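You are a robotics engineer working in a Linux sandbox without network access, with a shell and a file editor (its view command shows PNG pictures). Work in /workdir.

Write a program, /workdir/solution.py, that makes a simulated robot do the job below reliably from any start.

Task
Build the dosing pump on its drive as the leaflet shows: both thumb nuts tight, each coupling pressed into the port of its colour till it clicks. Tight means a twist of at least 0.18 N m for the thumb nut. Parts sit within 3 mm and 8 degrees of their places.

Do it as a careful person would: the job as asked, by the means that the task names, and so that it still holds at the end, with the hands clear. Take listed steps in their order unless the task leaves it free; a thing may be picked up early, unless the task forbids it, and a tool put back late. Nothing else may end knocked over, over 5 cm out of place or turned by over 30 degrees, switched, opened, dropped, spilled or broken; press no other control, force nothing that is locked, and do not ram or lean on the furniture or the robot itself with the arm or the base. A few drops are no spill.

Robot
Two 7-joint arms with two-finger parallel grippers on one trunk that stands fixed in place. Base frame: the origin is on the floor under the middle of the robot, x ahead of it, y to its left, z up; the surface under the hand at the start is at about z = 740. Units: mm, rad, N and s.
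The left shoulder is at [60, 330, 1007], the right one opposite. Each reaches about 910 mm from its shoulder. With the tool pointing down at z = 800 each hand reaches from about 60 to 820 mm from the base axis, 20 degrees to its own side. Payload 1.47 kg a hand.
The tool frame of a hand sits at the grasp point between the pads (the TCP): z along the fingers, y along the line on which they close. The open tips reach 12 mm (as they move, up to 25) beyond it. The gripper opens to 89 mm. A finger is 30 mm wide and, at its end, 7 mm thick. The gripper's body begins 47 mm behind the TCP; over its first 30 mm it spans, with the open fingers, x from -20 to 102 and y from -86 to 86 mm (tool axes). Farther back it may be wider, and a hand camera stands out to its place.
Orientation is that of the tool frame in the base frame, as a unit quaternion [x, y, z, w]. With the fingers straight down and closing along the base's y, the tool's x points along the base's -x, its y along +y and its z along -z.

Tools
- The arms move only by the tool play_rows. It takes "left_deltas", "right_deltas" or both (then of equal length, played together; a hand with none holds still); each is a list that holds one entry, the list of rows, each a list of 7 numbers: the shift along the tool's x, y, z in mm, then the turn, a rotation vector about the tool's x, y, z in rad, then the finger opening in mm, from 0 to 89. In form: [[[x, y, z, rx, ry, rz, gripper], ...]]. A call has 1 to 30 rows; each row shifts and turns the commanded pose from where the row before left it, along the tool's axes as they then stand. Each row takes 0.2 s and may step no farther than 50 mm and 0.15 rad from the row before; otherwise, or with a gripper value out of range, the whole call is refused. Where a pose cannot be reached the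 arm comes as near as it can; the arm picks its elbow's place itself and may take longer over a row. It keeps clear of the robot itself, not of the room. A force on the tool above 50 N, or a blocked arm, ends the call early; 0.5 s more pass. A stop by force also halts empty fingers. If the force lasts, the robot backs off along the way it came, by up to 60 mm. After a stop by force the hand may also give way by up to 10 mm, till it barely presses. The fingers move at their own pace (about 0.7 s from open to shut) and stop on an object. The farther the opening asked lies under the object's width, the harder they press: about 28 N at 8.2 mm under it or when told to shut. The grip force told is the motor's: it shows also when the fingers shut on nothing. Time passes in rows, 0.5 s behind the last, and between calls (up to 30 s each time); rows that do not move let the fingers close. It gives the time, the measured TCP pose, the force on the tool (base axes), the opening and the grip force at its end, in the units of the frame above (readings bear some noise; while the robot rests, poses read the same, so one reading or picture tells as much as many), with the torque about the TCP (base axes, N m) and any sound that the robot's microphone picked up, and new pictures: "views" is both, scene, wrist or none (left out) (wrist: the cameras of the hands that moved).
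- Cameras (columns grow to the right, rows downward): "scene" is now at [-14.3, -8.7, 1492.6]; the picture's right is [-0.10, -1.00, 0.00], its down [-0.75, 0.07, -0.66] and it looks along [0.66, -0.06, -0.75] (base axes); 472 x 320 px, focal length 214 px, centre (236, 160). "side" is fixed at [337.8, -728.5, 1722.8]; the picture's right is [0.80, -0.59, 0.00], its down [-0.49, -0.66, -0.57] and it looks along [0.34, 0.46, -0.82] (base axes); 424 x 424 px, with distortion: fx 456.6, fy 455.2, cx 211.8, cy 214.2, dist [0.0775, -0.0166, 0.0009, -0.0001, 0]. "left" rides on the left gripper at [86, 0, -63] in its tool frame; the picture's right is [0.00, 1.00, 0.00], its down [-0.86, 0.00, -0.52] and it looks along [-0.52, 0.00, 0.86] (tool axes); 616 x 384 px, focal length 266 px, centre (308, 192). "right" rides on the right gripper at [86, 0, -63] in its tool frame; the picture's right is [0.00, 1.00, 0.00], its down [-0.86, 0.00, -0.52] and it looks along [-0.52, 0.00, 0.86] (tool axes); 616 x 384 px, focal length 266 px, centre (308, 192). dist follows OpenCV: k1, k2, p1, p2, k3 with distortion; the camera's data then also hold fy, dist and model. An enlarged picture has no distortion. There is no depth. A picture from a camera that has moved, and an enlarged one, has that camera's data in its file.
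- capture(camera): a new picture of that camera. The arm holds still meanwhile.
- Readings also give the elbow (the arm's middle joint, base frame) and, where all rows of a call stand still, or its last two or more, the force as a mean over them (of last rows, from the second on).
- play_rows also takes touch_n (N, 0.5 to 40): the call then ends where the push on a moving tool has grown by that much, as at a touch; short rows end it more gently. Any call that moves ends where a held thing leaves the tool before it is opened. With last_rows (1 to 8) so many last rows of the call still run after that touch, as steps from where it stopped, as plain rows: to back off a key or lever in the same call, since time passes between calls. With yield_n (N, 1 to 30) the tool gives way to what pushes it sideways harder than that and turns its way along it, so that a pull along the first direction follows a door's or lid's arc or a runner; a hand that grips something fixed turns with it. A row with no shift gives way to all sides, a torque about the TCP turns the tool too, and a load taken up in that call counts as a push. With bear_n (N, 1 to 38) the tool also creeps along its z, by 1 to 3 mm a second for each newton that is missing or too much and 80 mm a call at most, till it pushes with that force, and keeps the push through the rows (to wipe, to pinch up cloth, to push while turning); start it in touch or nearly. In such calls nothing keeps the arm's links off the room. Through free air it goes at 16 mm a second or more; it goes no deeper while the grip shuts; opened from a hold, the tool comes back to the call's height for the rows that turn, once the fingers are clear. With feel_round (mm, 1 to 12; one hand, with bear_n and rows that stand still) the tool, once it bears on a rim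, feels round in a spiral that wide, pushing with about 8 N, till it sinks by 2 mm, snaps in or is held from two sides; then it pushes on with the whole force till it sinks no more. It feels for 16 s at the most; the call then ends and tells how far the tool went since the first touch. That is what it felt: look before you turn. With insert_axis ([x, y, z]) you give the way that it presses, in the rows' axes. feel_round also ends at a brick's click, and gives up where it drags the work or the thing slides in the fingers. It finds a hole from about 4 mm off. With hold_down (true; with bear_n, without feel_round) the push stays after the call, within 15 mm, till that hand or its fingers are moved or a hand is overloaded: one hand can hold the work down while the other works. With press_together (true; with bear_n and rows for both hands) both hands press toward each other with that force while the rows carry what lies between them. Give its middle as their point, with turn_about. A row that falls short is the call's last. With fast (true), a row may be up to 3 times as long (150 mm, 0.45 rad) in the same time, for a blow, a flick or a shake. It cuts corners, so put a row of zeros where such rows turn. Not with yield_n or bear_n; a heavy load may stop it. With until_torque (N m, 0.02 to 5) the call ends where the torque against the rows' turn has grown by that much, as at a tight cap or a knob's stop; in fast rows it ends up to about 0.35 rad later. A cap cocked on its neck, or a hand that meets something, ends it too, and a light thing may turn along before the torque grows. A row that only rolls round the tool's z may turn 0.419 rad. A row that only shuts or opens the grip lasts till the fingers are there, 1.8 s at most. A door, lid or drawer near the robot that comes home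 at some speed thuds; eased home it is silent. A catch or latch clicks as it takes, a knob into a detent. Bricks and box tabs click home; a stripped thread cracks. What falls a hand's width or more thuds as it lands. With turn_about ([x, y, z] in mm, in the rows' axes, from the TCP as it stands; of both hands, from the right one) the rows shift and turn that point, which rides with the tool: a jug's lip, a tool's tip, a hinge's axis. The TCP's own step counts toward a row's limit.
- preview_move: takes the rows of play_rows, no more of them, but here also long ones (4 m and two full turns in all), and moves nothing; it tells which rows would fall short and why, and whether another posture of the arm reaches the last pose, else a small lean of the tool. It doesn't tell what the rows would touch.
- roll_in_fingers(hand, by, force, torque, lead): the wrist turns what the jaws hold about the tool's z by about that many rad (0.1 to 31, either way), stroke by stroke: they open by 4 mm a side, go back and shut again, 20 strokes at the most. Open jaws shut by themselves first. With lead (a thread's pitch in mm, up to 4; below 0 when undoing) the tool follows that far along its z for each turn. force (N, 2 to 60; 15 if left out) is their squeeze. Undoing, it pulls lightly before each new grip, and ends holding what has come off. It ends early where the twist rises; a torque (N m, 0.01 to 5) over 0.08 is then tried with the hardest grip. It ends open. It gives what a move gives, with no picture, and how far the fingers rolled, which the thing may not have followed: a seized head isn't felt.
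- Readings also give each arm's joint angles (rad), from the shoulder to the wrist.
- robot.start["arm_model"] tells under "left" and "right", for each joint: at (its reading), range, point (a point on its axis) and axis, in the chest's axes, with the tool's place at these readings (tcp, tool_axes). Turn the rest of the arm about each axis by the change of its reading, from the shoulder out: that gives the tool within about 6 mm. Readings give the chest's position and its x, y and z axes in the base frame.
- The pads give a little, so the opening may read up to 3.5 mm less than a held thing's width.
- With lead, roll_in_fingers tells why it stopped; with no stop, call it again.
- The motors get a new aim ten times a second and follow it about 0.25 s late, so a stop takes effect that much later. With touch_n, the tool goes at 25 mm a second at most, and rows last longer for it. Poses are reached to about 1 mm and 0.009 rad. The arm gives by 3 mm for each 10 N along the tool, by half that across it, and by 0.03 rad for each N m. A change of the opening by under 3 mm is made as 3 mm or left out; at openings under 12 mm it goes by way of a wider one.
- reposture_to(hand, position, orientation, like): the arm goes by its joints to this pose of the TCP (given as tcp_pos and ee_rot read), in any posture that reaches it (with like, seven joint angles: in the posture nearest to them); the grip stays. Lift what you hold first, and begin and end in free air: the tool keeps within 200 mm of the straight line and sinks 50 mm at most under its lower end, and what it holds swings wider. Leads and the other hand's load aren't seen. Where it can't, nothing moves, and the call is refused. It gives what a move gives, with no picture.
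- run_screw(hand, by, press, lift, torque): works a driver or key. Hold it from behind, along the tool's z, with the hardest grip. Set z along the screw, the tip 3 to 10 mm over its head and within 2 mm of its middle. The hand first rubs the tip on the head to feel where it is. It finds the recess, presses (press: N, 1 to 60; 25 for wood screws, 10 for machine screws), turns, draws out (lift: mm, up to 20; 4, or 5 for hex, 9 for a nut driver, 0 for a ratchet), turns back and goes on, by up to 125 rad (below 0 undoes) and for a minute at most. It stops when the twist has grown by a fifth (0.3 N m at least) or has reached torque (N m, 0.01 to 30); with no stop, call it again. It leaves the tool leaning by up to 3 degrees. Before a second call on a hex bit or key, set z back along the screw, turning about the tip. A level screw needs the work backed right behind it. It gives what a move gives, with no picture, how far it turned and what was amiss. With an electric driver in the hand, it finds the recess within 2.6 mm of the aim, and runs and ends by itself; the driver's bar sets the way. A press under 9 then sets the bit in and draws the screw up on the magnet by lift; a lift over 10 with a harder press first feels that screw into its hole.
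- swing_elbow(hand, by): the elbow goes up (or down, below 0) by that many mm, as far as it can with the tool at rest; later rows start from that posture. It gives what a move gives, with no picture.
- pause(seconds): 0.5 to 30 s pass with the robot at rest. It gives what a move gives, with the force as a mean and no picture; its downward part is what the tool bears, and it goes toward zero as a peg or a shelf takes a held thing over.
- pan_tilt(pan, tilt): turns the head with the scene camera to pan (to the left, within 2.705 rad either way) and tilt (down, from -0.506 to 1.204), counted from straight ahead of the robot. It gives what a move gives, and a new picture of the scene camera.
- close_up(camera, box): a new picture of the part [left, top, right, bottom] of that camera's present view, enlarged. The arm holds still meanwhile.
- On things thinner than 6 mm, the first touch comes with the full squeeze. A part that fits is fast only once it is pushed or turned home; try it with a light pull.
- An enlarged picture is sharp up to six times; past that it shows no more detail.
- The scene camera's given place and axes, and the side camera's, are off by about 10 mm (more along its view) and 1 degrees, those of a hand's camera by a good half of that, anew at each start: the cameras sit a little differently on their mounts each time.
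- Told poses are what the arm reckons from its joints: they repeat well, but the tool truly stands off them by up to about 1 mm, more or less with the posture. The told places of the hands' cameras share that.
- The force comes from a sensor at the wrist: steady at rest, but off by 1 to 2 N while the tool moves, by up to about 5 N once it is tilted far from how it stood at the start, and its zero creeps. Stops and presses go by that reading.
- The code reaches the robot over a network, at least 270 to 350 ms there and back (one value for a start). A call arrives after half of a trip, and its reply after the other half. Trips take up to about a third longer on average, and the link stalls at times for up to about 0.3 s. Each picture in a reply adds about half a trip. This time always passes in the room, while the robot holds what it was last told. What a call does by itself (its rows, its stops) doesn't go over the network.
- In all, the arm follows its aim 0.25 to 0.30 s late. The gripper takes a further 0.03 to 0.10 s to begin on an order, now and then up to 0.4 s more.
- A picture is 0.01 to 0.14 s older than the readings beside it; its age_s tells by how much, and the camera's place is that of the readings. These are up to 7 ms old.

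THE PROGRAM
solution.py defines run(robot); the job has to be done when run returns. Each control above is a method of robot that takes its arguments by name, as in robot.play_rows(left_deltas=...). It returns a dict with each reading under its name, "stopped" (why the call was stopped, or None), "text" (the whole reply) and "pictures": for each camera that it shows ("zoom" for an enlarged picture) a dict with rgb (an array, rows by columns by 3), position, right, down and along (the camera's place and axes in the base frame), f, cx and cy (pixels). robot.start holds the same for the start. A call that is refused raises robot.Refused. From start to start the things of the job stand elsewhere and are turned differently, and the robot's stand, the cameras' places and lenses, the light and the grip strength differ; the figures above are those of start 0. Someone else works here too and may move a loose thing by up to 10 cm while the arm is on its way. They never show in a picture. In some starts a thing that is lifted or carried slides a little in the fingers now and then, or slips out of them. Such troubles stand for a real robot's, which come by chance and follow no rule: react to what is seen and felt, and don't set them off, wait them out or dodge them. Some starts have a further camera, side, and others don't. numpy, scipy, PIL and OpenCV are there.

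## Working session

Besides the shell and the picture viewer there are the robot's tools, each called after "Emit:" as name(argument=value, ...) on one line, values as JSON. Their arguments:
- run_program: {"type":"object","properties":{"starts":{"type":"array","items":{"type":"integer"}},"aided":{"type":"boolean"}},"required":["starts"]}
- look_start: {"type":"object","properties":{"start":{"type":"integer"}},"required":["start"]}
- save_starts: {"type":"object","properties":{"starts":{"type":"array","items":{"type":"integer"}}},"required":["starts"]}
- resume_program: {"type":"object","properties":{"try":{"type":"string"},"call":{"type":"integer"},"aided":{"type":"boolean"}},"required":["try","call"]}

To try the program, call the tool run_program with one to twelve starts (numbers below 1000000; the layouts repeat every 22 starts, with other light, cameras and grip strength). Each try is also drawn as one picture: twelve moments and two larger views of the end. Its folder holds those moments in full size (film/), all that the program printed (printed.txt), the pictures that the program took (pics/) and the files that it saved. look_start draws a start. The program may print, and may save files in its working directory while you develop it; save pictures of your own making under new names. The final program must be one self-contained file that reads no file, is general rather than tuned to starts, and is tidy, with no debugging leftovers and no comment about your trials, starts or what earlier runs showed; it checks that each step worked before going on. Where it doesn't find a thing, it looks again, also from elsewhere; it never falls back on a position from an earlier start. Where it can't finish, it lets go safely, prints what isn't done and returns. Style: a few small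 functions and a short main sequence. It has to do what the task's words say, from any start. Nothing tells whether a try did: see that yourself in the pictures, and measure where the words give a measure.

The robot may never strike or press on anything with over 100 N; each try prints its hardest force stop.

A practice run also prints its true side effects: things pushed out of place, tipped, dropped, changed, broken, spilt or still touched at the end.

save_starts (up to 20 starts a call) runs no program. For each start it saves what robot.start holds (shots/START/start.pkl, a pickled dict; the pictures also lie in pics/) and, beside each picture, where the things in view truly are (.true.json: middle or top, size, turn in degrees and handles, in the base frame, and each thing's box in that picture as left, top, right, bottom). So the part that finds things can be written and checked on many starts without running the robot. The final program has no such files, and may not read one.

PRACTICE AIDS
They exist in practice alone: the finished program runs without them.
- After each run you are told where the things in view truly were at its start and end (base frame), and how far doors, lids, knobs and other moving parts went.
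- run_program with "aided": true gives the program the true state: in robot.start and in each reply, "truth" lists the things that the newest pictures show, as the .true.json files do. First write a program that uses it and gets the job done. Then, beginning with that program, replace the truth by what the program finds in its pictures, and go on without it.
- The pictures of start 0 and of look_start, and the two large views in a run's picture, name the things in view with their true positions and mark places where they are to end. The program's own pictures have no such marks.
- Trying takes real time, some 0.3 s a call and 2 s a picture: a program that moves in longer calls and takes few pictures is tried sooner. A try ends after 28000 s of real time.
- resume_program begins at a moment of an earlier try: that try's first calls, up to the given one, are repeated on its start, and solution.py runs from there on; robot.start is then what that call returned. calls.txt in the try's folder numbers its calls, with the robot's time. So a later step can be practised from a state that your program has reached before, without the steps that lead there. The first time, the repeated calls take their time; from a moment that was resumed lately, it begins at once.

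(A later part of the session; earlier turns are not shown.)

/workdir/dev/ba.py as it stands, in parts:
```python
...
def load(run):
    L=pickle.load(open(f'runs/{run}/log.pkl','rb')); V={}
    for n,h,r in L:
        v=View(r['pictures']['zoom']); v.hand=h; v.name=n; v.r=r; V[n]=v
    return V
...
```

```bash
cd /workdir; for f in dev/m_drive.py dev/m_parts.py dev/m_parts2.py dev/m_finger.py dev/ba.py dev/sheet.py; do echo "#### $f"; cat $f; done
```

```text
#### dev/m_drive.py
from ba import *
def drive(H,x0,x1,w,sy,sh,sr,a,ah,ac,fx0,fx1,fw,rx0,rx1,ry0,ry1,rh):
    s=[prism(rect(x0,x1,-w,w),H-3,H)]
    for y in (-sy,sy): s.append(lathe([(sr,H),(sr,H+sh-1.5),(sr-1.2,H+sh)],(0,y)))
    s.append(np.array([level(rect(-q,q,-q,q),z) for q,z in ((a,H),(a,H+ah-ac),(a-ac,H+ah))]))
    s+=[prism(rect(fx0,fx1,-fw,fw),H,H+rh),prism(rect(rx0,rx1,ry0,ry1),H,H+rh),prism(rect(rx0,rx1,-ry1,-ry0),H,H+rh)]
    return s
dims=dict(H=60,x0=-82,x1=60,w=74,sy=56,sh=43,sr=3,a=4,ah=17,ac=1.5,fx0=-75,fx1=-72,fw=19,rx0=-70,rx1=-46,ry0=50,ry1=53,rh=3)
if __name__=='__main__':
    V=load('008_start0')
    views=list(V.values())
    T0=pose([660,-160,740]); eye={'left':np.eye(4),'right':np.eye(4)}
    skip=lambda sh,i:(sh.sid[i]==0)&(sh.P[i,2]<sh.P[sh.sid==0,2].max()-.1)
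    vs=[v for v in views if v.name.startswith('drive')]
    d,T,E,sh=ba(vs,drive,dims,list(dims)[1:],T0,eye,[10,10,8,8,6,6,4,4,3,3],skip=skip)
    d,T,E,sh=ba(vs,drive,d,[],T,E,[3,3,2,2,1.5,1,1,1,.7,.7],skip=skip)
    d,T,E,sh=ba(views,drive,d,[],T,E,[1.5,1,1,1,.7,.7,.5,.5,.5],skip=skip,verbose=2)
    print(E)
    pickle.dump((d,T,E),open('dev/drive0.pkl','wb'))
    sheet([overlay(V[n],[(sh,T)]) for n in ('drive0','drive4','drive13','shaft0')],'/tmp/a.png',2,.75)
#### dev/m_parts.py
from ba import *
def flange(R,x0,x1,w,c):
    a=np.degrees(np.arccos(x1/R))
    return np.vstack([arc(c,180,270,(x0+c,-w+c),6),arc(c,270,360,(x1-c,-w+c),6),arc(R,-a,a,n=30),arc(c,0,90,(x1-c,w-c),6),arc(c,90,180,(x0+c,w-c),6)])
def housing(R,r,x0,x1,w,c,h,hy,hr):
    o=np.vstack([flange(R,x0,x1,w,c),[[x0,r]],arc(r,90,-90,n=36),[[x0,-r]]])
    return [prism(o,0,h),bore(hr,0,h,(0,hy)),bore(hr,0,h,(0,-hy))]
def cover(R,x0,x1,w,c,h,hy,hr,br,bh,bi):
    return [prism(flange(R,x0,x1,w,c),0,h),bore(hr,0,h,(0,hy)),bore(hr,0,h,(0,-hy)),lathe([(br,h),(br,bh)]),bore(bi,0,bh)]
def cassette(x0,x1,w,c,h,R,r,tz,px,py,pr,ph):
    path=np.vstack([[[x1,-R]],arc(R,-90,90,n=24),[[x1,R]]])
    s=[prism(rect(x0,x1,-w,w,c),0,h),tube(path,r,tz)]
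    for y in (-py,py): s+=[prism(arc(pr,at=(px,y)),h-.5,h),bore(ph,5,h,(px,y))]
    return s
def rotor(R,h,pR,pr,ph,pc,a,ah,b):
    s=[lathe([(R,0),(R,h)]),prism(rect(-a,a,-a,a,2),h,ah),prism(rect(-b,b,-b,b),ah,0)]
    return s+[lathe([(pr,h),(pr,ph-pc),(pr-pc,ph)],p) for p in arc(pR,45,405,n=4)]
def roller(R,h,c,r,r2,d):
    return [lathe([(R,0),(R,h-c),(R-c,h),(r2,h),(r,h-d),(r,0)])]
def plate(a,c,h,pR,pr,kr,kh,kc):
    return [prism(rect(-a,a,-a,a,c),0,h),lathe([(kr,h),(kr,kh-kc),(kr-kc,kh)])]+[bore(pr,0,h,p) for p in arc(pR,45,405,n=4)]
def nut(r0,z0,R,h,c,r):
    return [lathe([(r0,0),(r0,z0),(R,z0+.3),(R,h-c),(R-c,h),(r,h),(r,0)])]
def coupling(pr,pl,pc,R,bl,c,nr,nl,br,br2,bm,L):
    return [lathe([(pr-pc,-pl),(pr,pc-pl),(pr,0),(R-c,0),(R,c),(R,bl-c),(R-c,bl),(nr,bl),(nr,nl),(br,nl),(br2,bm),(br,bm),(br2,L)])]
def holder(a,b,c,h,hy,hr):
    return [prism(rect(-b,b,-a,a,c),0,h),bore(hr,5,h,(0,hy)),bore(hr,5,h,(0,-hy))]
def at(x,y,yaw,off=0):
    return pose([x,y,740],[0,0,np.radians(yaw)])@pose([off,0,0])
jobs=dict(
housing=(housing,dict(R=53,r=42,x0=-43,x1=12,w=70,c=4,h=27,hy=58,hr=3.5),at(541,-414,200,-5)),
cover=(cover,dict(R=53,x0=-43,x1=12,w=70,c=4,h=4,hy=58,hr=3.5,br=14,bh=20,bi=8),at(785,-371,2,-5)),
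cassette=(cassette,dict(x0=-73,x1=-47,w=50,c=3,h=24,R=38,r=4,tz=13,px=-60,py=30,pr=12,ph=4.5),at(692,-618,178,15)),
rotor=(rotor,dict(R=32,h=4,pR=22,pr=2.5,ph=26,pc=1.2,a=7.5,ah=20,b=4.3),at(767,-26,16-45)),
nut=(nut,dict(r0=9,z0=4,R=12.7,h=17,c=1,r=3.3),at(556,-85,0)),
roller=(roller,dict(R=9,h=16,c=.7,r=2.9,r2=4,d=1.2),at(684,204,0)),
plate=(plate,dict(a=21.5,c=6,h=3,pR=22,pr=2.9,kr=7,kh=20,kc=1.5),at(647,151,3)),
coupling=(coupling,dict(pr=4,pl=13,pc=1,R=8.5,bl=18,c=.7,nr=3.2,nl=22,br=4.5,br2=3,bm=28,L=34),pose([564,249,748.5],[0,0,np.radians(-39)])@pose(turn=[0,np.pi/2,0])@pose([0,0,-10.5])),
holder=(holder,dict(a=50,b=20,c=3,h=22,hy=28,hr=4.5),at(769,97,-30)))
if __name__=='__main__':
    V=load('005_start0'); _,Td,E=pickle.load(open('dev/drive0.pkl','rb'))
    out=[]
    for name in sys.argv[1:]:
        f,d,T=jobs[name]; vs=[v for n,v in V.items() if n.startswith(name)]
        print('=====',name)
        free=(1,2,3) if name=='coupling' else (0,1,5)
        skip=(lambda sh,i:(sh.P[i,2]<.1)) if name!='coupling' else None
        d,T,_,sh=ba(vs,f,d,list(d),T,E,[5,4,3,3,2],eye_sig=1e-3,free=free,verbose=0,skip=skip)
        d,T,_,sh=ba(vs,f,d,[],T,E,[3,2,2,1.5,1,1,.7,.7,.5,.5,.4,.4],eye_sig=1e-3,free=free,vsig=(.6,.2),skip=skip)
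        out+=[overlay(v,[(sh,T)]) for v in (vs[0],vs[2])]
    sheet(out,'/tmp/a.png',3,.55)
#### dev/m_parts2.py
from m_parts import *
from m_finger import mount
from m_drive import drive
V=load('009_start0'); V5=load('005_start0'); V8=load('008_start0')
_,Ms=pickle.load(open('dev/finger.pkl','rb'))
E={}
for h,M in (('left',Ms[0]),('right',Ms[2])):
    m=np.array([mount(v) for v in list(V.values())+list(V8.values()) if v.hand==h])
    mm=np.eye(4); mm[:3,3]=m[:,:3,3].mean(0); mm[:3,:3]=Rotation.from_matrix(m[:,:3,:3]).mean().as_matrix()
    print(h,mm[:3,3],m[:,:3,3].std(0)); E[h]=inv(mm)@M
dd,Td,_=pickle.load(open('dev/drive0.pkl','rb'))
jobs['drive']=(drive,{**dd,'sy':58},Td)
f,d,T=jobs['rotor']; jobs['rotor']=(f,{**d,'pR':23},at(767,-26,16))
f,d,T=jobs['plate']; jobs['plate']=(f,{**d,'pR':23,'a':23.3,'kr':8,'h':4,'kc':2},T)
f,d,T=jobs['nut']; jobs['nut']=(f,d,at(550,7,0))
fixed=dict(drive=['sy'],housing=['hy'],cover=['hy'],rotor=['R'],roller=['R'],plate=['pR'],cassette=['py'],nut=['h'],coupling=['pr'],holder=['a'])
out=[]
for name in sys.argv[1:]:
    f,d,T=jobs[name]; vs=[v for n,v in V.items() if n.startswith(name)]
    if name!='nut': vs+=[v for n,v in V5.items() if n.startswith(name)]
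    if name=='drive': vs+=list(V8.values())
    print('=====',name)
    free=(0,1,2,3,4) if name=='coupling' else (0,1,2,5)
    skip=None
    if name=='drive': free=(0,1,5); skip=lambda sh,i:(sh.sid[i]==0)&(sh.P[i,2]<sh.P[sh.sid==0,2].max()-.1)
    d,T,_,sh=ba(vs,f,d,list(d),T,E,[4,3,3,2,1.5,1,1],eye_sig=1e-3,free=free,verbose=0,skip=skip)
    d,T,_,sh=ba(vs,f,d,fixed[name],T,E,([2,2,1.5] if name in('drive','housing','cover','cassette','holder') else [])+[1,1,.7,.7,.5,.5,.4,.4,.3,.3,.3],eye_sig=1e-3,free=free,vsig=(.6,.2),skip=skip)
    out+=[overlay(v,[(sh,T)],3)[192:960,400:1450] for v in (vs[0],vs[1],vs[-2 if name=='nut' else min(4,len(vs)-1)])]
sheet(out,'/tmp/a.png',3,.55)
#### dev/m_finger.py
from ba import *
def reach(w): return np.sqrt(55**2-(w/2-9)**2)-29.6
def slab(xz,y0,y1):
    return np.array([np.c_[xz[:,0],np.full(len(xz),y),xz[:,1]] for y in (y1,y0)])
def finger(pw,pt,pl,pc,w,t,l,c,rw,rt,rl,pe):
    # in a frame with its origin at the tip, y outward: prisms along local z (= tool y)
    return [prism(rect(-pw,pw,-pl,-pe,pc),0,pt),prism(rect(-w,w,-l,0,c),pt,t),prism(rect(-rw,rw,-l-5,-rl,rw*.7),t,rt)]
dims=dict(pw=15,pt=2,pl=38,pc=3,w=16,t=7,l=39,c=4,rw=8,rt=13,rl=6,pe=1)
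def place(side,w):
    T=np.eye(4); T[:3,:3]=np.c_[[-side,0,0],[0,0,1],[0,side,0]]; T[:3,3]=[0,side*w/2,reach(w)]; return T
M0=np.eye(4); a=np.arcsin(.5163); M0[:3,:3]=np.c_[[0,1,0],[-np.cos(a),0,-np.sin(a)],[-np.sin(a),0,np.cos(a)]]; M0[:3,3]=[87,0,-63.5]
def fit(groups,dims,fixed,Ms,reaches,ws=True):
    names=[k for k in dims if k not in fixed]; nd=len(names); ng=len(groups)
    x=np.zeros(6*ng+nd); sig=np.r_[[10,10,10,3,3,3]*ng,[1]*nd]
    D=lambda x:{**dims,**{k:dims[k]+x[6*ng+i] for i,k in enumerate(names)}}
    for reach_ in reaches:
        sh=Shape(finger(**D(x)),step=1); dP=[]
        for i in range(nd):
            y=x.copy(); y[6*ng+i]+=.01; dP.append((Shape(finger(**D(y)),counts=sh.counts,voxels=False).P-sh.P)/.01)
        H=np.diag(1/sig**2); g=-x/sig**2; rms=[]
        for gi,views in enumerate(groups):
          cam=lambda x:Ms[gi]@P6(x[6*gi:6*gi+6])
          for v in views:
            for side in (-1,1):
                T=place(side,v.r[v.hand+'_width']); v.T=cam(x); e=v.T[:3,3]
                i=sh.edges(apply(inv(T),e)); i=i[sh.P[i,1]>-30]
                P=apply(T,sh.P[i]); uv=v.pix(P); ok=v.within(uv)&~hidden(P,e,[(sh,T)]); i=i[ok]; P=P[ok]; uv=uv[ok]
                if len(i)<5: continue
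                tv=v.pix(apply(T,sh.P[i]+sh.T[i]*.1))-uv; n=unit(tv)[:,::-1]*[1,-1]
                scale=v.f/100; r=max(1.5,reach_*scale); off,st=v.search(uv,n,r)
                w=np.minimum(st/30,1)**2*(st>4)/(1+(off/(r*.5))**2)**2*sh.L[i]/1.5/(0.25*r)**2
                J=np.zeros((len(i),len(x)))
                for k in range(6*gi,6*gi+6):
                    y=x.copy(); y[k]+=.01; v.T=cam(y); J[:,k]=((v.pix(P)-uv)*n).sum(1)/.01
                v.T=cam(x)
                for k in range(nd): J[:,6*ng+k]=((v.pix(apply(T,sh.P[i]+dP[k][i]*.01))-uv)*n).sum(1)/.01
                H+=J.T@(J*w[:,None]); g+=J.T@(w*off); rms.append(np.sqrt((w*off**2).sum()/w.sum())/scale)
        x=x+np.linalg.solve(H,g)
    Ms=[M@P6(x[6*i:6*i+6]) for i,M in enumerate(Ms)]
    print('rms',np.array(rms)); print(', '.join(f'{k}={D(x)[k]:.2f}' for k in names)); print('sd',np.sqrt(np.diag(inv(H))))
    for M,vs in zip(Ms,groups):
        print(M[:3,3],np.degrees(Rotation.from_matrix((inv(M0)@M)[:3,:3]).as_rotvec()))
        for v in vs: v.T=M
    return D(x),Ms,Shape(finger(**D(x)),step=1)
def mount(v): return inv(pose(v.r[v.hand+'_tcp_pos'],Rotation.from_quat(v.r[v.hand+'_ee_rot']).as_rotvec()))@v.told
if __name__=='__main__':
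    V=load('009_start0'); V7=load('007_start0'); _,Td,E=pickle.load(open('dev/drive0.pkl','rb'))
    G=[[v for n,v in V.items() if n.startswith('ownleft')],[v for n,v in V.items() if n.startswith('ownright')],[v for n,v in V7.items() if n.startswith('ownz')]]
    Ms=[mount(g[0])@E[g[0].hand] for g in G]
    for M in Ms: print('from drive',M[:3,3],np.degrees(Rotation.from_matrix((inv(M0)@M)[:3,:3]).as_rotvec()))
    d,Ms,sh=fit(G,dims,list(dims),Ms,[3,3,2,2,1.5,1])
    d,Ms,sh=fit(G,d,['pl','l'],Ms,[1.5,1,1,.7,.7,.5,.5,.4,.4,.3,.3,.3])
    pickle.dump((d,Ms),open('dev/finger.pkl','wb'))
    for v in G[0]+G[2]: v.rgb=(255*(v.rgb/255.)**.55).astype(np.uint8)
    sheet([overlay(v,[(sh,place(s,v.r[v.hand+'_width'])) for s in (-1,1)]) for v in (G[0][0],G[0][2],G[0][3],G[2][0])],'/tmp/a.png',2,.7)
#### dev/ba.py
import pickle,sys,cv2,numpy as np
sys.path.insert(0,'dev')
from see import *
from sheet import sheet
np.set_printoptions(precision=2,suppress=True,linewidth=170)
def load(run):
    L=pickle.load(open(f'runs/{run}/log.pkl','rb')); V={}
    for n,h,r in L:
        v=View(r['pictures']['zoom']); v.hand=h; v.name=n; v.r=r; V[n]=v
    return V
def P6(x): return pose(x[:3],x[3:]/100)
def ba(views,make,dims,fixed,T0,eye,reaches,eye_sig=5,free=(0,1,5),vsig=(.4,.2),skip=None,verbose=True,fsig=1e-4):
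    names=[k for k in dims if k not in fixed]
    nv=len(views); nd=len(names)
    x=np.zeros(12+6+nd+6*nv+1)
    sig=np.r_[[eye_sig]*3,[eye_sig/4]*3,[eye_sig]*3,[eye_sig/4]*3,[50 if i in free else 1e-4 for i in range(6)],[2]*nd,([vsig[0]]*3+[vsig[1]]*3)*nv,fsig]
    def D(x): return {**dims,**{k:dims[k]+x[18+i] for i,k in enumerate(names)}}
    def cam(x,j):
        v=views[j]; v.f=v.r['pictures']['zoom']['f']*(1+x[-1]/100); h=0 if v.hand=='left' else 6
        return v.told@P6(x[18+nd+6*j:24+nd+6*j])@eye[v.hand]@P6(x[h:h+6])
    def obj(x): return T0@P6(x[12:18])
    for reach in reaches:
        sh=Shape(make(**D(x)))
        dP=[]
        for i in range(nd):
            y=x.copy(); y[18+i]+=.01; dP.append((Shape(make(**D(y)),counts=sh.counts,voxels=False).P-sh.P)/.01)
        H=np.diag(1/sig**2); g=-x/sig**2; rms=[]
        for j,v in enumerate(views):
            v.T=cam(x,j); T=obj(x); e=v.T[:3,3]
            i=sh.edges(apply(inv(T),e))
            if skip is not None: i=i[~skip(sh,i)]
            P=apply(T,sh.P[i]); uv=v.pix(P)
            ok=v.within(uv)&~hidden(P,e,[(sh,T)]); i=i[ok]; P=P[ok]; uv=uv[ok]
            tv=v.pix(apply(T,sh.P[i]+sh.T[i]*.1))-uv; n=unit(tv)[:,::-1]*[1,-1]
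            scale=v.f/np.median(apply(inv(v.T),P)[:,2])
            r=max(1.5,reach*scale)
            off,st=v.search(uv,n,r)
            w=np.minimum(st/20,1)**2*(st>4)/(1+(off/(r*.5))**2)**2*sh.L[i]/1.5/(0.25*r)**2
            J=np.zeros((len(i),len(x))); h=0 if v.hand=='left' else 6
            for k in list(range(h,h+6))+list(range(12,18))+list(range(18+nd+6*j,24+nd+6*j))+[len(x)-1]:
                y=x.copy(); y[k]+=.01; v.T=cam(y,j); J[:,k]=((v.pix(apply(obj(y),sh.P[i]))-uv)*n).sum(1)/.01
            v.T=cam(x,j)
            for k in range(nd): J[:,18+k]=((v.pix(apply(T,sh.P[i]+dP[k][i]*.01))-uv)*n).sum(1)/.01
            H+=J.T@(J*w[:,None]); g+=J.T@(w*off); rms.append(np.sqrt((w*off**2).sum()/w.sum())/scale)
        x=x+np.linalg.solve(H,g)
    sd=np.sqrt(np.diag(inv(H)))
    for j,v in enumerate(views): v.T=cam(x,j)
    E={'left':eye['left']@P6(x[:6]),'right':eye['right']@P6(x[6:12])}
    if verbose:
        print('rms',np.array(rms)); print('eye d',x[:12],'\n sd',sd[:12]); T=obj(x); print('pose',T[:3,3],np.degrees(Rotation.from_matrix(T[:3,:3]).as_rotvec()))
        print(', '.join(f'{k}={D(x)[k]:.2f}' for k in names))
        if verbose>1: print(x[18+nd:-1].reshape(-1,6),'f%',x[-1],sd[-1])
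    return D(x),obj(x),E,Shape(make(**D(x)))
#### dev/sheet.py
import sys,glob
from PIL import Image
def sheet(fs,out,cols=2,scale=1.0,rot=0):
    ims=[Image.open(f).convert('RGB') if isinstance(f,str) else Image.fromarray(f) for f in fs]
    ims=[i.rotate(rot).resize((int(i.width*scale),int(i.height*scale)),Image.LANCZOS) for i in ims]
    w=max(i.width for i in ims);h=max(i.height for i in ims)
    W=Image.new('RGB',(w*cols,h*((len(ims)+cols-1)//cols)))
    for k,i in enumerate(ims): W.paste(i,((k%cols)*w,(k//cols)*h))
    W.save(out)
if __name__=='__main__':
    sheet(sys.argv[5:],sys.argv[1],int(sys.argv[2]),float(sys.argv[3]),int(sys.argv[4]))
```

View /workdir/start0/pics/000_side.png

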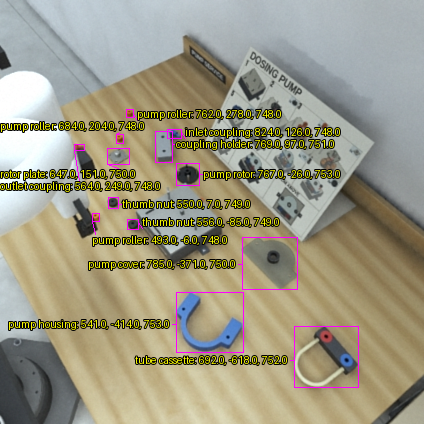

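View /workdir/start0/pics/000_scene.png

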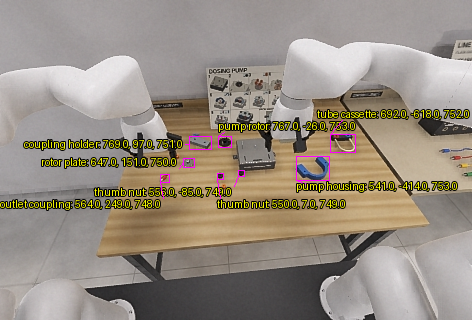

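```bash
cd /workdir; ls shots/0 shots/0/pics; cat shots/0/pics/000_scene.true.json | head -60; ls runs/004_start0 runs/005_start0 runs/003_start0 | head -100; ls pics
```

```text
shots/0:
pics
start.pkl

shots/0/pics:
000_left.json
000_left.png
000_left.true.json
000_right.json
000_right.png
000_right.true.json
000_scene.json
000_scene.png
000_scene.true.json
000_side.json
000_side.png
000_side.true.json
{"time_s": 0.0, "things": [{"name": "pump rotor", "centre": [767.0, -26.0, 753.0], "size": [64.0, 64.0, 26.0], "yaw": 16.0, "tilt": 0, "foot_top_z": [740.0, 766.0], "box": [218, 136, 231, 147]}, {"name": "pump roller", "centre": [493.0, -6.0, 748.0], "size": [18.0, 18.0, 16.0], "yaw": -146.0, "tilt": 0, "foot_top_z": [740.0, 756.0]}, {"name": "pump roller", "centre": [762.0, 278.0, 748.0], "size": [18.0, 18.0, 16.0], "yaw": 8.0, "tilt": 0, "foot_top_z": [740.0, 756.0]}, {"name": "pump roller", "centre": [684.0, 204.0, 748.0], "size": [18.0, 18.0, 16.0], "yaw": -94.0, "tilt": 0, "foot_top_z": [740.0, 756.0]}, {"name": "rotor plate", "centre": [647.0, 151.0, 750.0], "size": [43.0, 43.0, 20.0], "yaw": -177.0, "tilt": 0, "foot_top_z": [740.0, 760.0], "box": [183, 158, 194, 167]}, {"name": "pump housing", "centre": [541.0, -414.0, 753.0], "size": [140.0, 96.0, 27.0], "yaw": 110.0, "tilt": 0, "foot_top_z": [740.0, 767.0], "box": [296, 156, 329, 180]}, {"name": "tube cassette", "centre": [692.0, -618.0, 752.0], "size": [100.0, 116.0, 24.0], "yaw": 88.0, "tilt": 0, "foot_top_z": [740.0, 764.0], "box": [330, 134, 355, 152]}, {"name": "pump cover", "centre": [785.0, -371.0, 750.0], "size": [140.0, 96.0, 20.0], "yaw": -88.0, "tilt": 0, "foot_top_z": [740.0, 760.0]}, {"name": "thumb nut", "centre": [556.0, -85.0, 749.0], "size": [26.0, 26.0, 17.0], "yaw": 77.0, "tilt": 0, "foot_top_z":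 [740.0, 757.0], "box": [238, 170, 244, 176]}, {"name": "thumb nut", "centre": [550.0, 7.0, 749.0], "size": [26.0, 26.0, 17.0], "yaw": -37.0, "tilt": 0, "foot_top_z": [740.0, 757.0], "box": [217, 173, 223, 179]}, {"name": "inlet coupling", "centre": [824.0, 126.0, 748.0], "size": [17.0, 17.0, 47.0], "yaw": -76.0, "tilt": 90, "foot_top_z": [740.0, 757.0]}, {"name": "outlet coupling", "centre": [564.0, 249.0, 748.0], "size": [17.0, 17.0, 47.0], "yaw": -39.0, "tilt": 90, "foot_top_z": [740.0, 757.0], "box": [160, 174, 169, 182]}, {"name": "coupling holder", "centre": [769.0, 97.0, 751.0], "size": [100.0, 40.0, 22.0], "yaw": -120.0, "tilt": 0, "foot_top_z": [740.0, 762.0], "box": [189, 136, 211, 149]}]}runs/003_start0:
calls.txt
film
film.png
pics
printed.txt
solution.py

runs/004_start0:
calls.txt
film
film.png
pics
printed.txt
solution.py

runs/005_start0:
calls.txt
film
film.png
log.pkl
pics
printed.txt
solution.py
v_cassette0.png
v_cassette1.png
v_cassette2.png
v_cassette3.png
v_coupling0.png
v_coupling1.png
v_coupling2.png
v_coupling3.png
v_cover0.png
v_cover1.png
v_cover2.png
v_drive0.png
v_drive1.png
v_drive2.png
v_drive3.png
v_holder0.png
v_holder1.png
v_holder2.png
v_housing0.png
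v_housing1.png
v_housing2.png
v_housing3.png
v_leaf_top.png
v_nut0.png
v_nut1.png
v_nut2.png
v_nut3.png
v_plate0.png
v_plate1.png
v_plate2.png
v_plate3.png
v_roller0.png
v_roller1.png
v_roller2.png
v_roller3.png
v_rotor0.png
v_rotor1.png
v_rotor2.png
```

```bash
cd /workdir; cat solution.py | tail -40; python3 -c "
import pickle
s=pickle.load(open('shots/0/start.pkl','rb'))
for k,v in s.items():
    if k not in('pictures',): print(k, str(v)[:1500])
"
```

```text
        cam=np.array(target)-dist*along
        return s.go(h,cam-R@np.array([86,0,-63]),R)
    def zoom(s,h,target,half,name=None):
        p,R=s.pose(h)
        c=s.robot.start['pictures'][h]
        p0=np.array(s.robot.start[h+'_tcp_pos']); R0=Rot.from_quat(s.robot.start[h+'_ee_rot']).as_matrix()
        C=np.array([c['right'],c['down'],c['along']]).T
        Ct=R0.T@C; pt=R0.T@(c['position']-p0)
        v=(R@Ct).T@(np.array(target)-(p+R@pt))
        u=c['f']*v[:2]/v[2]+[c['cx'],c['cy']]
        hh=c['f']*half/v[2]; hw=hh*616/384
        box=[max(0,u[0]-hw),max(0,u[1]-hh),min(616,u[0]+hw),min(384,u[1]+hh)]
        r=s.robot.close_up(camera=h,box=[float(x) for x in box])
        if name:
            LOG.append((name,h,{**s.r,**r}))
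            cv2.imwrite('v_'+name+'.png',r['pictures']['zoom']['rgb'][:,:,::-1])
        return r
LOG=[]
def dump(): pickle.dump(LOG,open('log.pkl','wb'))
def run(robot):
    b=Bot(robot)
    d=np.radians
    rng=np.random.default_rng(0)
    b.go('left',[350,400,1000],DOWN,grip=89)
    b.go('right',[450,-180,950],rz(d(-80))@DOWN,grip=89)
    b.go('right',[640,-160,890],rz(d(-160))@DOWN,grip=89)
    acc=np.zeros(3); k=0
    def step(st,**kw):
        nonlocal acc,k
        b.r=robot.play_rows(right_deltas=[[list(map(float,s))+[0,0,0,89] for s in st]],**kw)
        acc+=np.sum(st,axis=0)
        r=robot.close_up(camera='right',box=[108,0,508,250])
        r2=robot.pause(seconds=0.5)
        LOG.append((f'drive{k}','right',{**b.r,**r,'acc':acc.copy(),'later':r2['right_tcp_pos']})); k+=1
    step([[0,0,0]])
    for ax in (0,1):
        for sg in (1,-1):
            for i in range(6): step([np.eye(3)[ax]*0.3*sg])
    for i in range(10): step([rng.normal(size=3)*4])
    dump()
stopped None
text t: 0.0
left_tcp_pos: [424.2, 184.5, 1025.5]
left_ee_rot: [-0.001, 1.0, 0.0, 0.0]
left_contact_force: [0.0, 0.0, 0.0]
left_ft_torque: [0.0, 0.0, 0.0]
left_width: 88.8
left_grip_force: 0.1
left_joint angles: [1.274, -0.421, -0.756, 2.161, -0.295, 1.307, -2.498]
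left_elbow: [70.0, 422.1, 1290.1]
right_tcp_pos: [419.3, -196.1, 1046.0]
right_ee_rot: [-0.001, 1.0, -0.001, 0.0]
right_contact_force: [0.0, 0.0, 0.0]
right_ft_torque: [0.0, 0.0, 0.0]
right_width: 88.8
right_grip_force: 0.0
right_joint angles: [1.421, -0.539, -0.84, 2.122, -0.4, 1.414, -2.417]
right_elbow: [80.9, -455.0, 1275.8]
chest position: [-0.0, -0.0, 1007.0]
chest axes: [[1.0, 0.0004, 0.0], [-0.0004, 1.0, 0.0], [0.0, 0.0, 1.0]]
head pan, tilt: [-0.098, 0.85]
t 0.0
left_tcp_pos [424.2, 184.5, 1025.5]
left_ee_rot [-0.001, 1.0, 0.0, 0.0]
left_contact_force [0.0, 0.0, 0.0]
left_ft_torque [0.0, 0.0, 0.0]
left_width 88.8
left_grip_force 0.1
left_joint angles [1.274, -0.421, -0.756, 2.161, -0.295, 1.307, -2.498]
left_elbow [70.0, 422.1, 1290.1]
right_tcp_pos [419.3, -196.1, 1046.0]
right_ee_rot [-0.001, 1.0, -0.001, 0.0]
right_contact_force [0.0, 0.0, 0.0]
right_ft_torque [0.0, 0.0, 0.0]
right_width 88.8
right_grip_force 0.0
right_joint angles [1.421, -0.539, -0.84, 2.122, -0.4, 1.414, -2.417]
right_elbow [80.9, -455.0, 1275.8]
chest position [-0.0, -0.0, 1007.0]
chest axes [[1.0, 0.0004, 0.0], [-0.0004, 1.0, 0.0], [0.0, 0.0, 1.0]]
head pan, tilt [-0.098, 0.85]
arm_model {'left': {'at': [1.27444, -0.42045, -0.75625, 2.16054, -0.29461, 1.3076, -2.49792], 'range': [[-3.05433, 3.05433], [-2.02458, 2.05949], [-3.05433, 3.05433], [-0.05236, 3.15905], [-3.05433, 3.05433], [-1.65806, 3.10669], [-3.05433, 3.05433]], 'point': [[60.0, 330.0, 0.0], [60.0, 330.0, 0.0], [25.1, 444.4, 267.5], [69.7, 421.5, 283.1], [363.4, 229.8, 265.3], [363.4, 229.8, 265.3], [424.2, 184.4, 168.2]], 'axis': [[0.0, 0.0, -1.0], [0.9564, 0.2921, 0.0], [0.1192, -0.3903, -0.9129], [0.5128, 0.8116, -0.28], [-0.7729, 0.5784, 0.2609], [0.5992, 0.8006, 0.0003], [0.0005, -0.0007, 1.0]], 'slides': [False, False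, False, False, False, False, False], 'tcp': [424.1, 184.5, 18.4], 'tool_axes': [[-1.0, -0.0012, 0.0005], [-0.0012, 1.0, 0.0007], [-0.0005, 0.0007, -1.0]]}, 'right': {'at': [1.4207, -0.53983, -0.83915, 2.12302, -0.39933, 1.41424, -2.4178], 'range': [[-3.05433, 3.05433], [-2.02458, 2.05949], [-3.05433, 3.05433], [-0.05236, 3.15905], [-3.05433, 3.05433], [-1.65806, 3.10669], [-3.05433, 3.05433]], 'point': [[60.0, -330.0, 0.0], [60.0, -330.0, 0.0], [37.5, -478.9, 251.3], [80.6, -455.0, 269.4], [362.3, -245.9, 285.9], [362.3, -245.9, 285.9], [419.1, -195.7, 188.8]], 'axis': [[0.0, 0.0, 1.0], [-0.9888, 0.1495, 0.0], [-0.0768, -0.5082, 0.8578], [-0.5652, 0.731, 0.3824], [0.7396, 0.6543, -0.1577], [-0.6628, 0.7488, -0.0017], [-0.0002, -0.0025, -1.0]], 'slides': [False, False, False, False, False, False, False], 'tcp': [419.1, -196.1, 39.0], 'tool_axes': [[-1.0, -0.0008, 0.0002], [-0.0
```

```bash
cd /workdir; cat > dev/truth.py <<'EOF'
import json,glob,numpy as np
def truth(n):
    out=[]
    for f in glob.glob(f'/workdir/shots/{n}/pics/*.true.json'):
        for t in json.load(open(f))['things']:
            if not any(t['name']==o['name'] and np.linalg.norm(np.subtract(t['centre'],o['centre']))<4 for o in out): out.append(t)
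    return out
if __name__=='__main__':
    for n in range(24):
        T=truth(n)
        print(n,' | '.join(f"{t['name'].split()[-1][:3] if 'coupling'!=t['name'].split()[-1] else t['name'][:3]} {t['centre'][0]:.0f},{t['centre'][1]:.0f}"+(f",{t['yaw']:.0f}" if t['name'].split()[-1] not in('roller','nut') else '') for t in sorted(T,key=lambda t:t['name'])))
EOF
python3 dev/truth.py; ls runs/005_start0 runs/004_start0/pics runs/003_start0/pics | tail -60; python3 dev/sheet.py /tmp/a.png 4 0.9 0 $(for i in 1 2 3 4 5 6 7 8 9 10 11 12; do echo shots/$i/pics/000_scene.png; done)
```

```text
0 hol 769,97,-120 | inl 824,126,-76 | out 564,249,-39 | cov 785,-371,-88 | hou 541,-414,110 | rol 493,-6 | rol 762,278 | rol 684,204 | rot 767,-26,16 | pla 647,151,-177 | nut 556,-85 | nut 550,7 | cas 692,-618,88
1 hol 720,170,-90 | inl 641,320,-8 | out 609,170,34 | cov 714,-287,-78 | hou 543,-315,3 | rol 516,239 | rol 775,-39 | rol 754,-93 | rol 374,-32 | rot 366,142,-179 | pla 452,-139,-17 | nut 695,-69 | nut 481,-15 | cas 419,-507,119
2 inl 716,-234,-26 | out 764,178,116 | cov 818,-450,-179 | hou 530,-366,-23 | rol 564,147 | rol 479,-50 | rol 652,0 | rol 566,110 | rot 576,47,179 | pla 506,263,176 | nut 437,72 | nut 703,-57 | cas 513,-543,-80
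3 inl 686,89,56 | out 818,352,11 | cov 607,-435,36 | hou 680,-223,170 | rol 512,-49 | rol 751,125 | rol 695,372 | rol 783,178 | rot 434,-37,-92 | pla 576,432,6 | nut 699,307 | nut 584,180 | cas 851,-302,167
4 inl 763,131,-106 | out 626,348,-65 | cov 756,-214,-85 | hou 600,-150,-14 | rol 819,377 | rol 496,160 | rol 748,352 | rol 773,89 | rot 477,-14,27 | pla 805,-8,112 | nut 698,327 | nut 676,242 | cas 613,-411,-134
5 hol 720,170,-90 | inl 731,-54,92 | out 780,135,-59 | cov 718,-270,-92 | hou 533,-319,51 | rol 638,154 | rol 576,234 | rol 760,266 | rol 595,152 | rot 464,85,56 | pla 715,-128,-146 | nut 649,229 | nut 555,134 | cas 742,-500,-68
6 inl 492,201,77 | out 580,276,166 | cov 678,-168,32 | hou 480,-184,-78 | rol 697,154 | rol 557,168 | rol 562,419 | rol 728,48 | rot 688,428,-163 | pla 500,72,-11 | nut 650,189 | nut 823,259 | cas 580,-435,-115
7 inl 507,343,-13 | out 796,205,-3 | cov 788,-372,-97 | hou 434,-206,-160 | rol 471,-89 | rol 565,378 | rol 749,-17 | rol 657,253 | rot 433,263,60 | pla 545,46,88 | nut 422,104 | nut 770,308 | cas 436,-467,100
8 inl 495,194,-104 | out 555,201,48 | cov 666,-442,-77 | hou 496,-345,-10 | rol 449,-190 | rol 564,-77 | rol 750,-144 | rot 661,-54,6 | pla 611,318,-162 | nut 646,188 | nut 555,-9 | cas 726,-622,158
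9 inl 572,133,-170 | out 632,7,128 | cov 761,-342,-99 | hou 603,-301,-179 | rol 600,-89 | rol 761,328 | rol 517,126 | rol 520,-11 | rot 704,54,146 | pla 684,207,37 | nut 522,-63 | nut 815,-38 | cas 604,-449,126
10 inl 736,-86,-5 | out 676,338,113 | cov 682,-348,-87 | hou 397,-221,-5 | rol 563,102 | rol 446,-20 | rol 477,83 | rol 510,-117 | rot 769,301,-67 | pla 578,392,-17 | nut 645,192 | nut 585,205 | cas 609,-526,-7
11 inl 720,76,-136 | out 542,155,-180 | cov 647,-274,-148 | hou 434,-217,-82 | rol 526,7 | rol 539,207 | rol 652,357 | rol 586,19 | rot 791,292,-2 | pla 720,-55,14 | nut 616,92 | nut 676,63 | cas 569,-443,92
12 hol 720,70,-90 | inl 690,265,148 | out 618,124,147 | cov 721,-429,-85 | hou 444,-390,49 | rol 437,-169 | rol 619,-27 | rol 702,-137 | rol 448,-212 | rot 389,97,-24 | pla 717,-191,-84 | nut 725,194 | nut 751,-86 | cas 651,-643,-135
13 inl 787,75,3 | out 651,181,16 | cov 739,-340,118 | hou 512,-291,-31 | rol 509,208 | rol 546,-122 | rol 625,6 | rol 780,174 | rot 398,-88,-9 | pla 709,-6,-109 | nut 518,118 | nut 740,270 | cas 744,-577,-146
14 hol 714,155,-94 | inl 745,112,-110 | out 534,124,-89 | cov 676,-372,133 | hou 395,-184,18 | rol 462,-65 | rol 699,55 | rol 741,-151 | rol 643,93 | rot 827,289,-117 | pla 636,200,-38 | nut 624,48 | nut 542,37 | cas 523,-561,125
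15 inl 734,64,-142 | out 724,235,108 | cov 726,-365,-85 | hou 542,-256,142 | rol 769,-91 | rol 671,265 | rol 862,178 | rol 677,150 | rot 438,160,32 | pla 644,88,-72 | nut 584,85 | nut 582,150 | cas 747,-558,-80
16 inl 712,300,-4 | out 589,371,99 | cov 680,-287,-161 | hou 421,-253,23 | rol 634,224 | rol 477,207 | rol 745,-85 | rol 640,18 | rot 613,119,152 | pla 823,182,59 | nut 636,380 | nut 417,51 | cas 571,-530,156
17 inl 760,48,43 | out 728,336,133 | cov 721,-308,118 | hou 474,-320,3 | rol 677,275 | rol 775,249 | rol 502,-55 | rot 652,37,-124 | pla 546,228,-148 | nut 579,115 | nut 610,219 | cas 753,-488,-178
18 hol 720,270,-90 | inl 724,112,-114 | out 527,87,-8 | cov 724,-185,-92 | hou 497,-196,-109 | rol 757,408 | rol 490,192 | rol 771,217 | rol 520,431 | rot 716,26,149 | pla 489,357,-69 | nut 462,97 | nut 569,219 | cas 578,-405,20
19 hol 720,170,-90 | inl 757,214,-72 | out 661,109,0 | cov 696,-343,-105 | hou 510,-298,-157 | rol 703,-41 | rol 396,245 | rol 545,208 | rol 790,-32 | rot 437,-51,-103 | pla 580,70,161 | nut 836,210 | nut 736,289 | cas 689,-540,-66
20 hol 720,170,-90 | inl 771,227,137 | out 804,181,27 | cov 668,-281,87 | hou 388,-230,125 | rol 400,135 | rol 762,77 | rol 535,209 | rot 538,90,68 | pla 684,52,151 | nut 662,322 | nut 604,227 | cas 525,-453,174
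21 hol 791,32,-92 | inl 832,70,52 | out 684,220,-135 | cov 691,-531,29 | hou 443,-362,109 | rol 602,221 | rol 421,-46 | rol 715,-211 | rol 482,167 | rot 689,-331,-159 | pla 511,-63,-120 | nut 789,133 | nut 553,40 | cas 456,-609,82
22 hol 769,97,-120 | inl 824,126,-76 | out 564,249,-39 | cov 785,-371,-88 | hou 541,-414,110 | rol 493,-6 | rol 762,278 | rol 684,204 | rot 767,-26,16 | pla 647,151,-177 | nut 556,-85 | nut 550,7 | cas 692,-618,88
23 inl 641,320,-7 | out 609,170,34 | cov 714,-287,-78 | hou 543,-314,3 | rol 516,239 | rol 775,-38 | rol 754,-93 | rol 374,-32 | rot 366,142,-179 | pla 452,-139,-17 | nut 695,-68 | nut 481,-15 | cas 419,-507,119
004_zoom.png
005_zoom.json
005_zoom.png
006_zoom.json
006_zoom.png
008_zoom.json
008_zoom.png
009_zoom.json
009_zoom.png
010_zoom.json
010_zoom.png
011_zoom.json
011_zoom.png

runs/005_start0:
calls.txt
film
film.png
log.pkl
pics
printed.txt
solution.py
v_cassette0.png
v_cassette1.png
v_cassette2.png
v_cassette3.png
v_coupling0.png
v_coupling1.png
v_coupling2.png
v_coupling3.png
v_cover0.png
v_cover1.png
v_cover2.png
v_drive0.png
v_drive1.png
v_drive2.png
v_drive3.png
v_holder0.png
v_holder1.png
v_holder2.png
v_housing0.png
v_housing1.png
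v_housing2.png
v_housing3.png
v_leaf_top.png
v_nut0.png
v_nut1.png
v_nut2.png
v_nut3.png
v_plate0.png
v_plate1.png
v_plate2.png
v_plate3.png
v_roller0.png
v_roller1.png
v_roller2.png
v_roller3.png
v_rotor0.png
v_rotor1.png
v_rotor2.png
```

View /tmp/a.png

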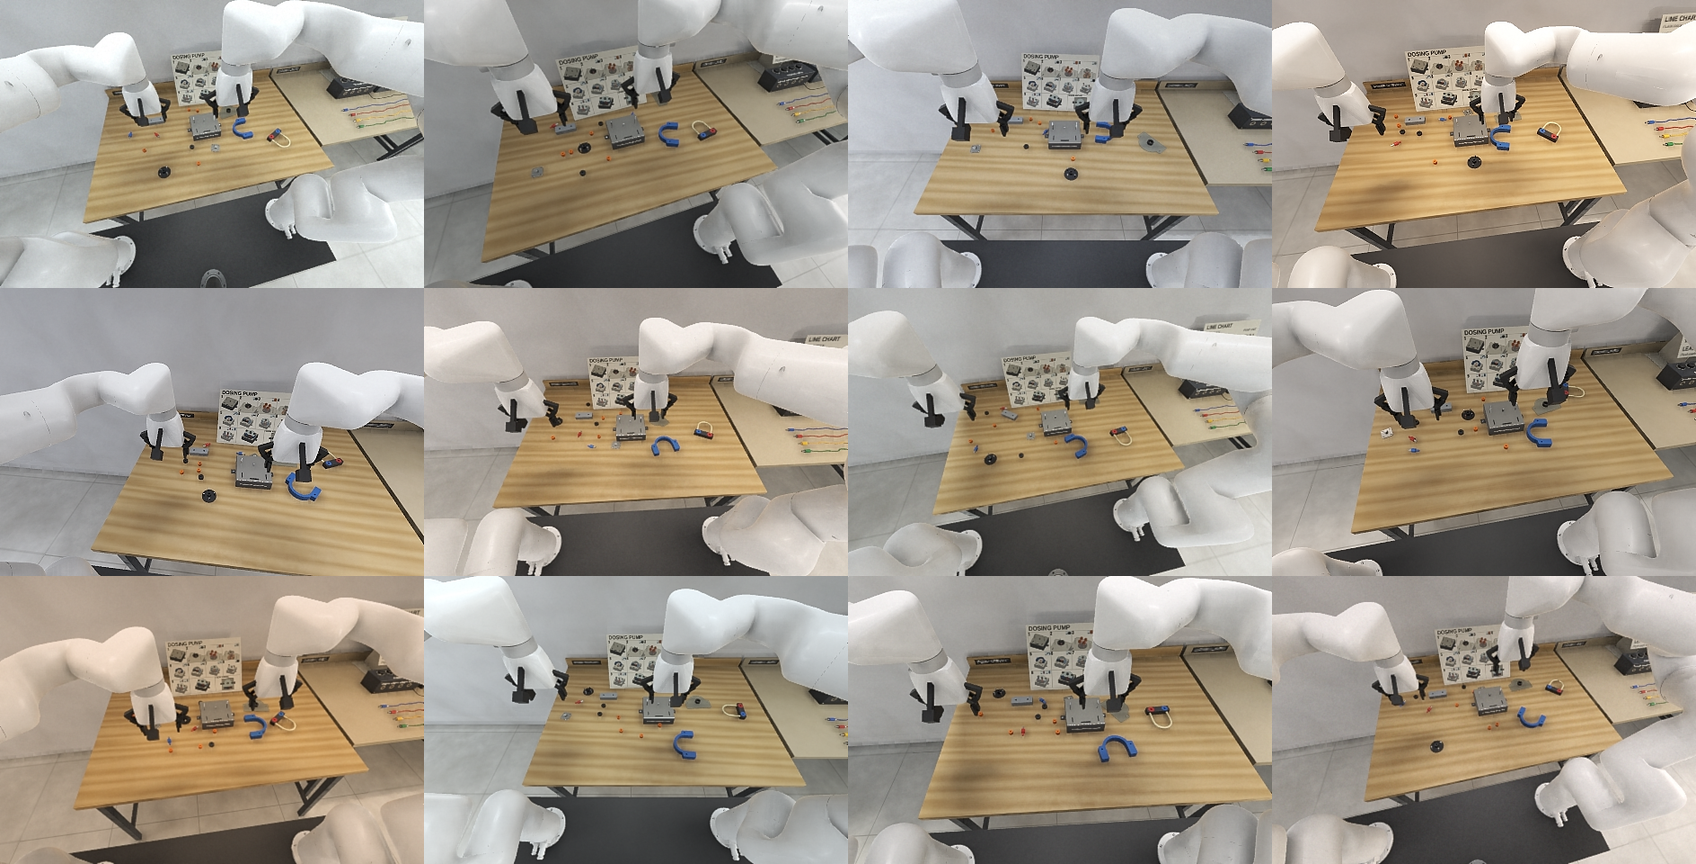

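```bash
cd /workdir; ls runs/009_start0/*.png runs/008_start0/*.png| tr '\n' ' '; python3 dev/sheet.py /tmp/a.png 3 0.9 0 runs/005_start0/v_{drive0,rotor0,housing0,cassette0,cover0,coupling0,nut0,plate0,holder0}.png; python3 dev/sheet.py /tmp/b.png 3 0.9 0 runs/004_start0/pics/*_zoom.png
```

```text
runs/008_start0/film.png runs/008_start0/v_drive0.png runs/008_start0/v_drive1.png runs/008_start0/v_drive10.png runs/008_start0/v_drive11.png runs/008_start0/v_drive12.png runs/008_start0/v_drive13.png runs/008_start0/v_drive14.png runs/008_start0/v_drive15.png runs/008_start0/v_drive2.png runs/008_start0/v_drive3.png runs/008_start0/v_drive4.png runs/008_start0/v_drive5.png runs/008_start0/v_drive6.png runs/008_start0/v_drive7.png runs/008_start0/v_drive8.png runs/008_start0/v_drive9.png runs/008_start0/v_shaft0.png runs/008_start0/v_shaft1.png runs/008_start0/v_studL0.png runs/008_start0/v_studL1.png runs/008_start0/v_studR0.png runs/008_start0/v_studR1.png runs/009_start0/film.png runs/009_start0/v_cassette0.png runs/009_start0/v_cassette1.png runs/009_start0/v_cassette2.png runs/009_start0/v_cassette3.png runs/009_start0/v_cassette4.png runs/009_start0/v_coupling0.png runs/009_start0/v_coupling1.png runs/009_start0/v_coupling2.png runs/009_start0/v_coupling3.png runs/009_start0/v_coupling4.png runs/009_start0/v_cover0.png runs/009_start0/v_cover1.png runs/009_start0/v_cover2.png runs/009_start0/v_cover3.png runs/009_start0/v_cover4.png runs/009_start0/v_cover5.png runs/009_start0/v_drive0.png runs/009_start0/v_drive1.png runs/009_start0/v_drive2.png runs/009_start0/v_drive3.png runs/009_start0/v_drive4.png runs/009_start0/v_finger135.png runs/009_start0/v_finger180.png runs/009_start0/v_finger90.png runs/009_start0/v_hand135.png runs/009_start0/v_hand180.png runs/009_start0/v_hand90.png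 runs/009_start0/v_housing0.png runs/009_start0/v_housing1.png runs/009_start0/v_housing2.png runs/009_start0/v_housing3.png runs/009_start0/v_housing4.png runs/009_start0/v_nut0.png runs/009_start0/v_nut1.png runs/009_start0/v_nut2.png runs/009_start0/v_nut3.png runs/009_start0/v_nut4.png runs/009_start0/v_plate0.png runs/009_start0/v_plate1.png runs/009_start0/v_plate2.png runs/009_start0/v_plate3.png runs/009_start0/v_plate4.png runs/009_start0/v_roller0.png runs/009_start0/v_roller1.png runs/009_start0/v_roller2.png runs/009_start0/v_roller3.png runs/009_start0/v_roller4.png runs/009_start0/v_rotor0.png runs/009_start0/v_rotor1.png runs/009_start0/v_rotor2.png runs/009_start0/v_rotor3.png runs/009_start0/v_rotor4.png runs/009_start0/v_rotor5.png 
```

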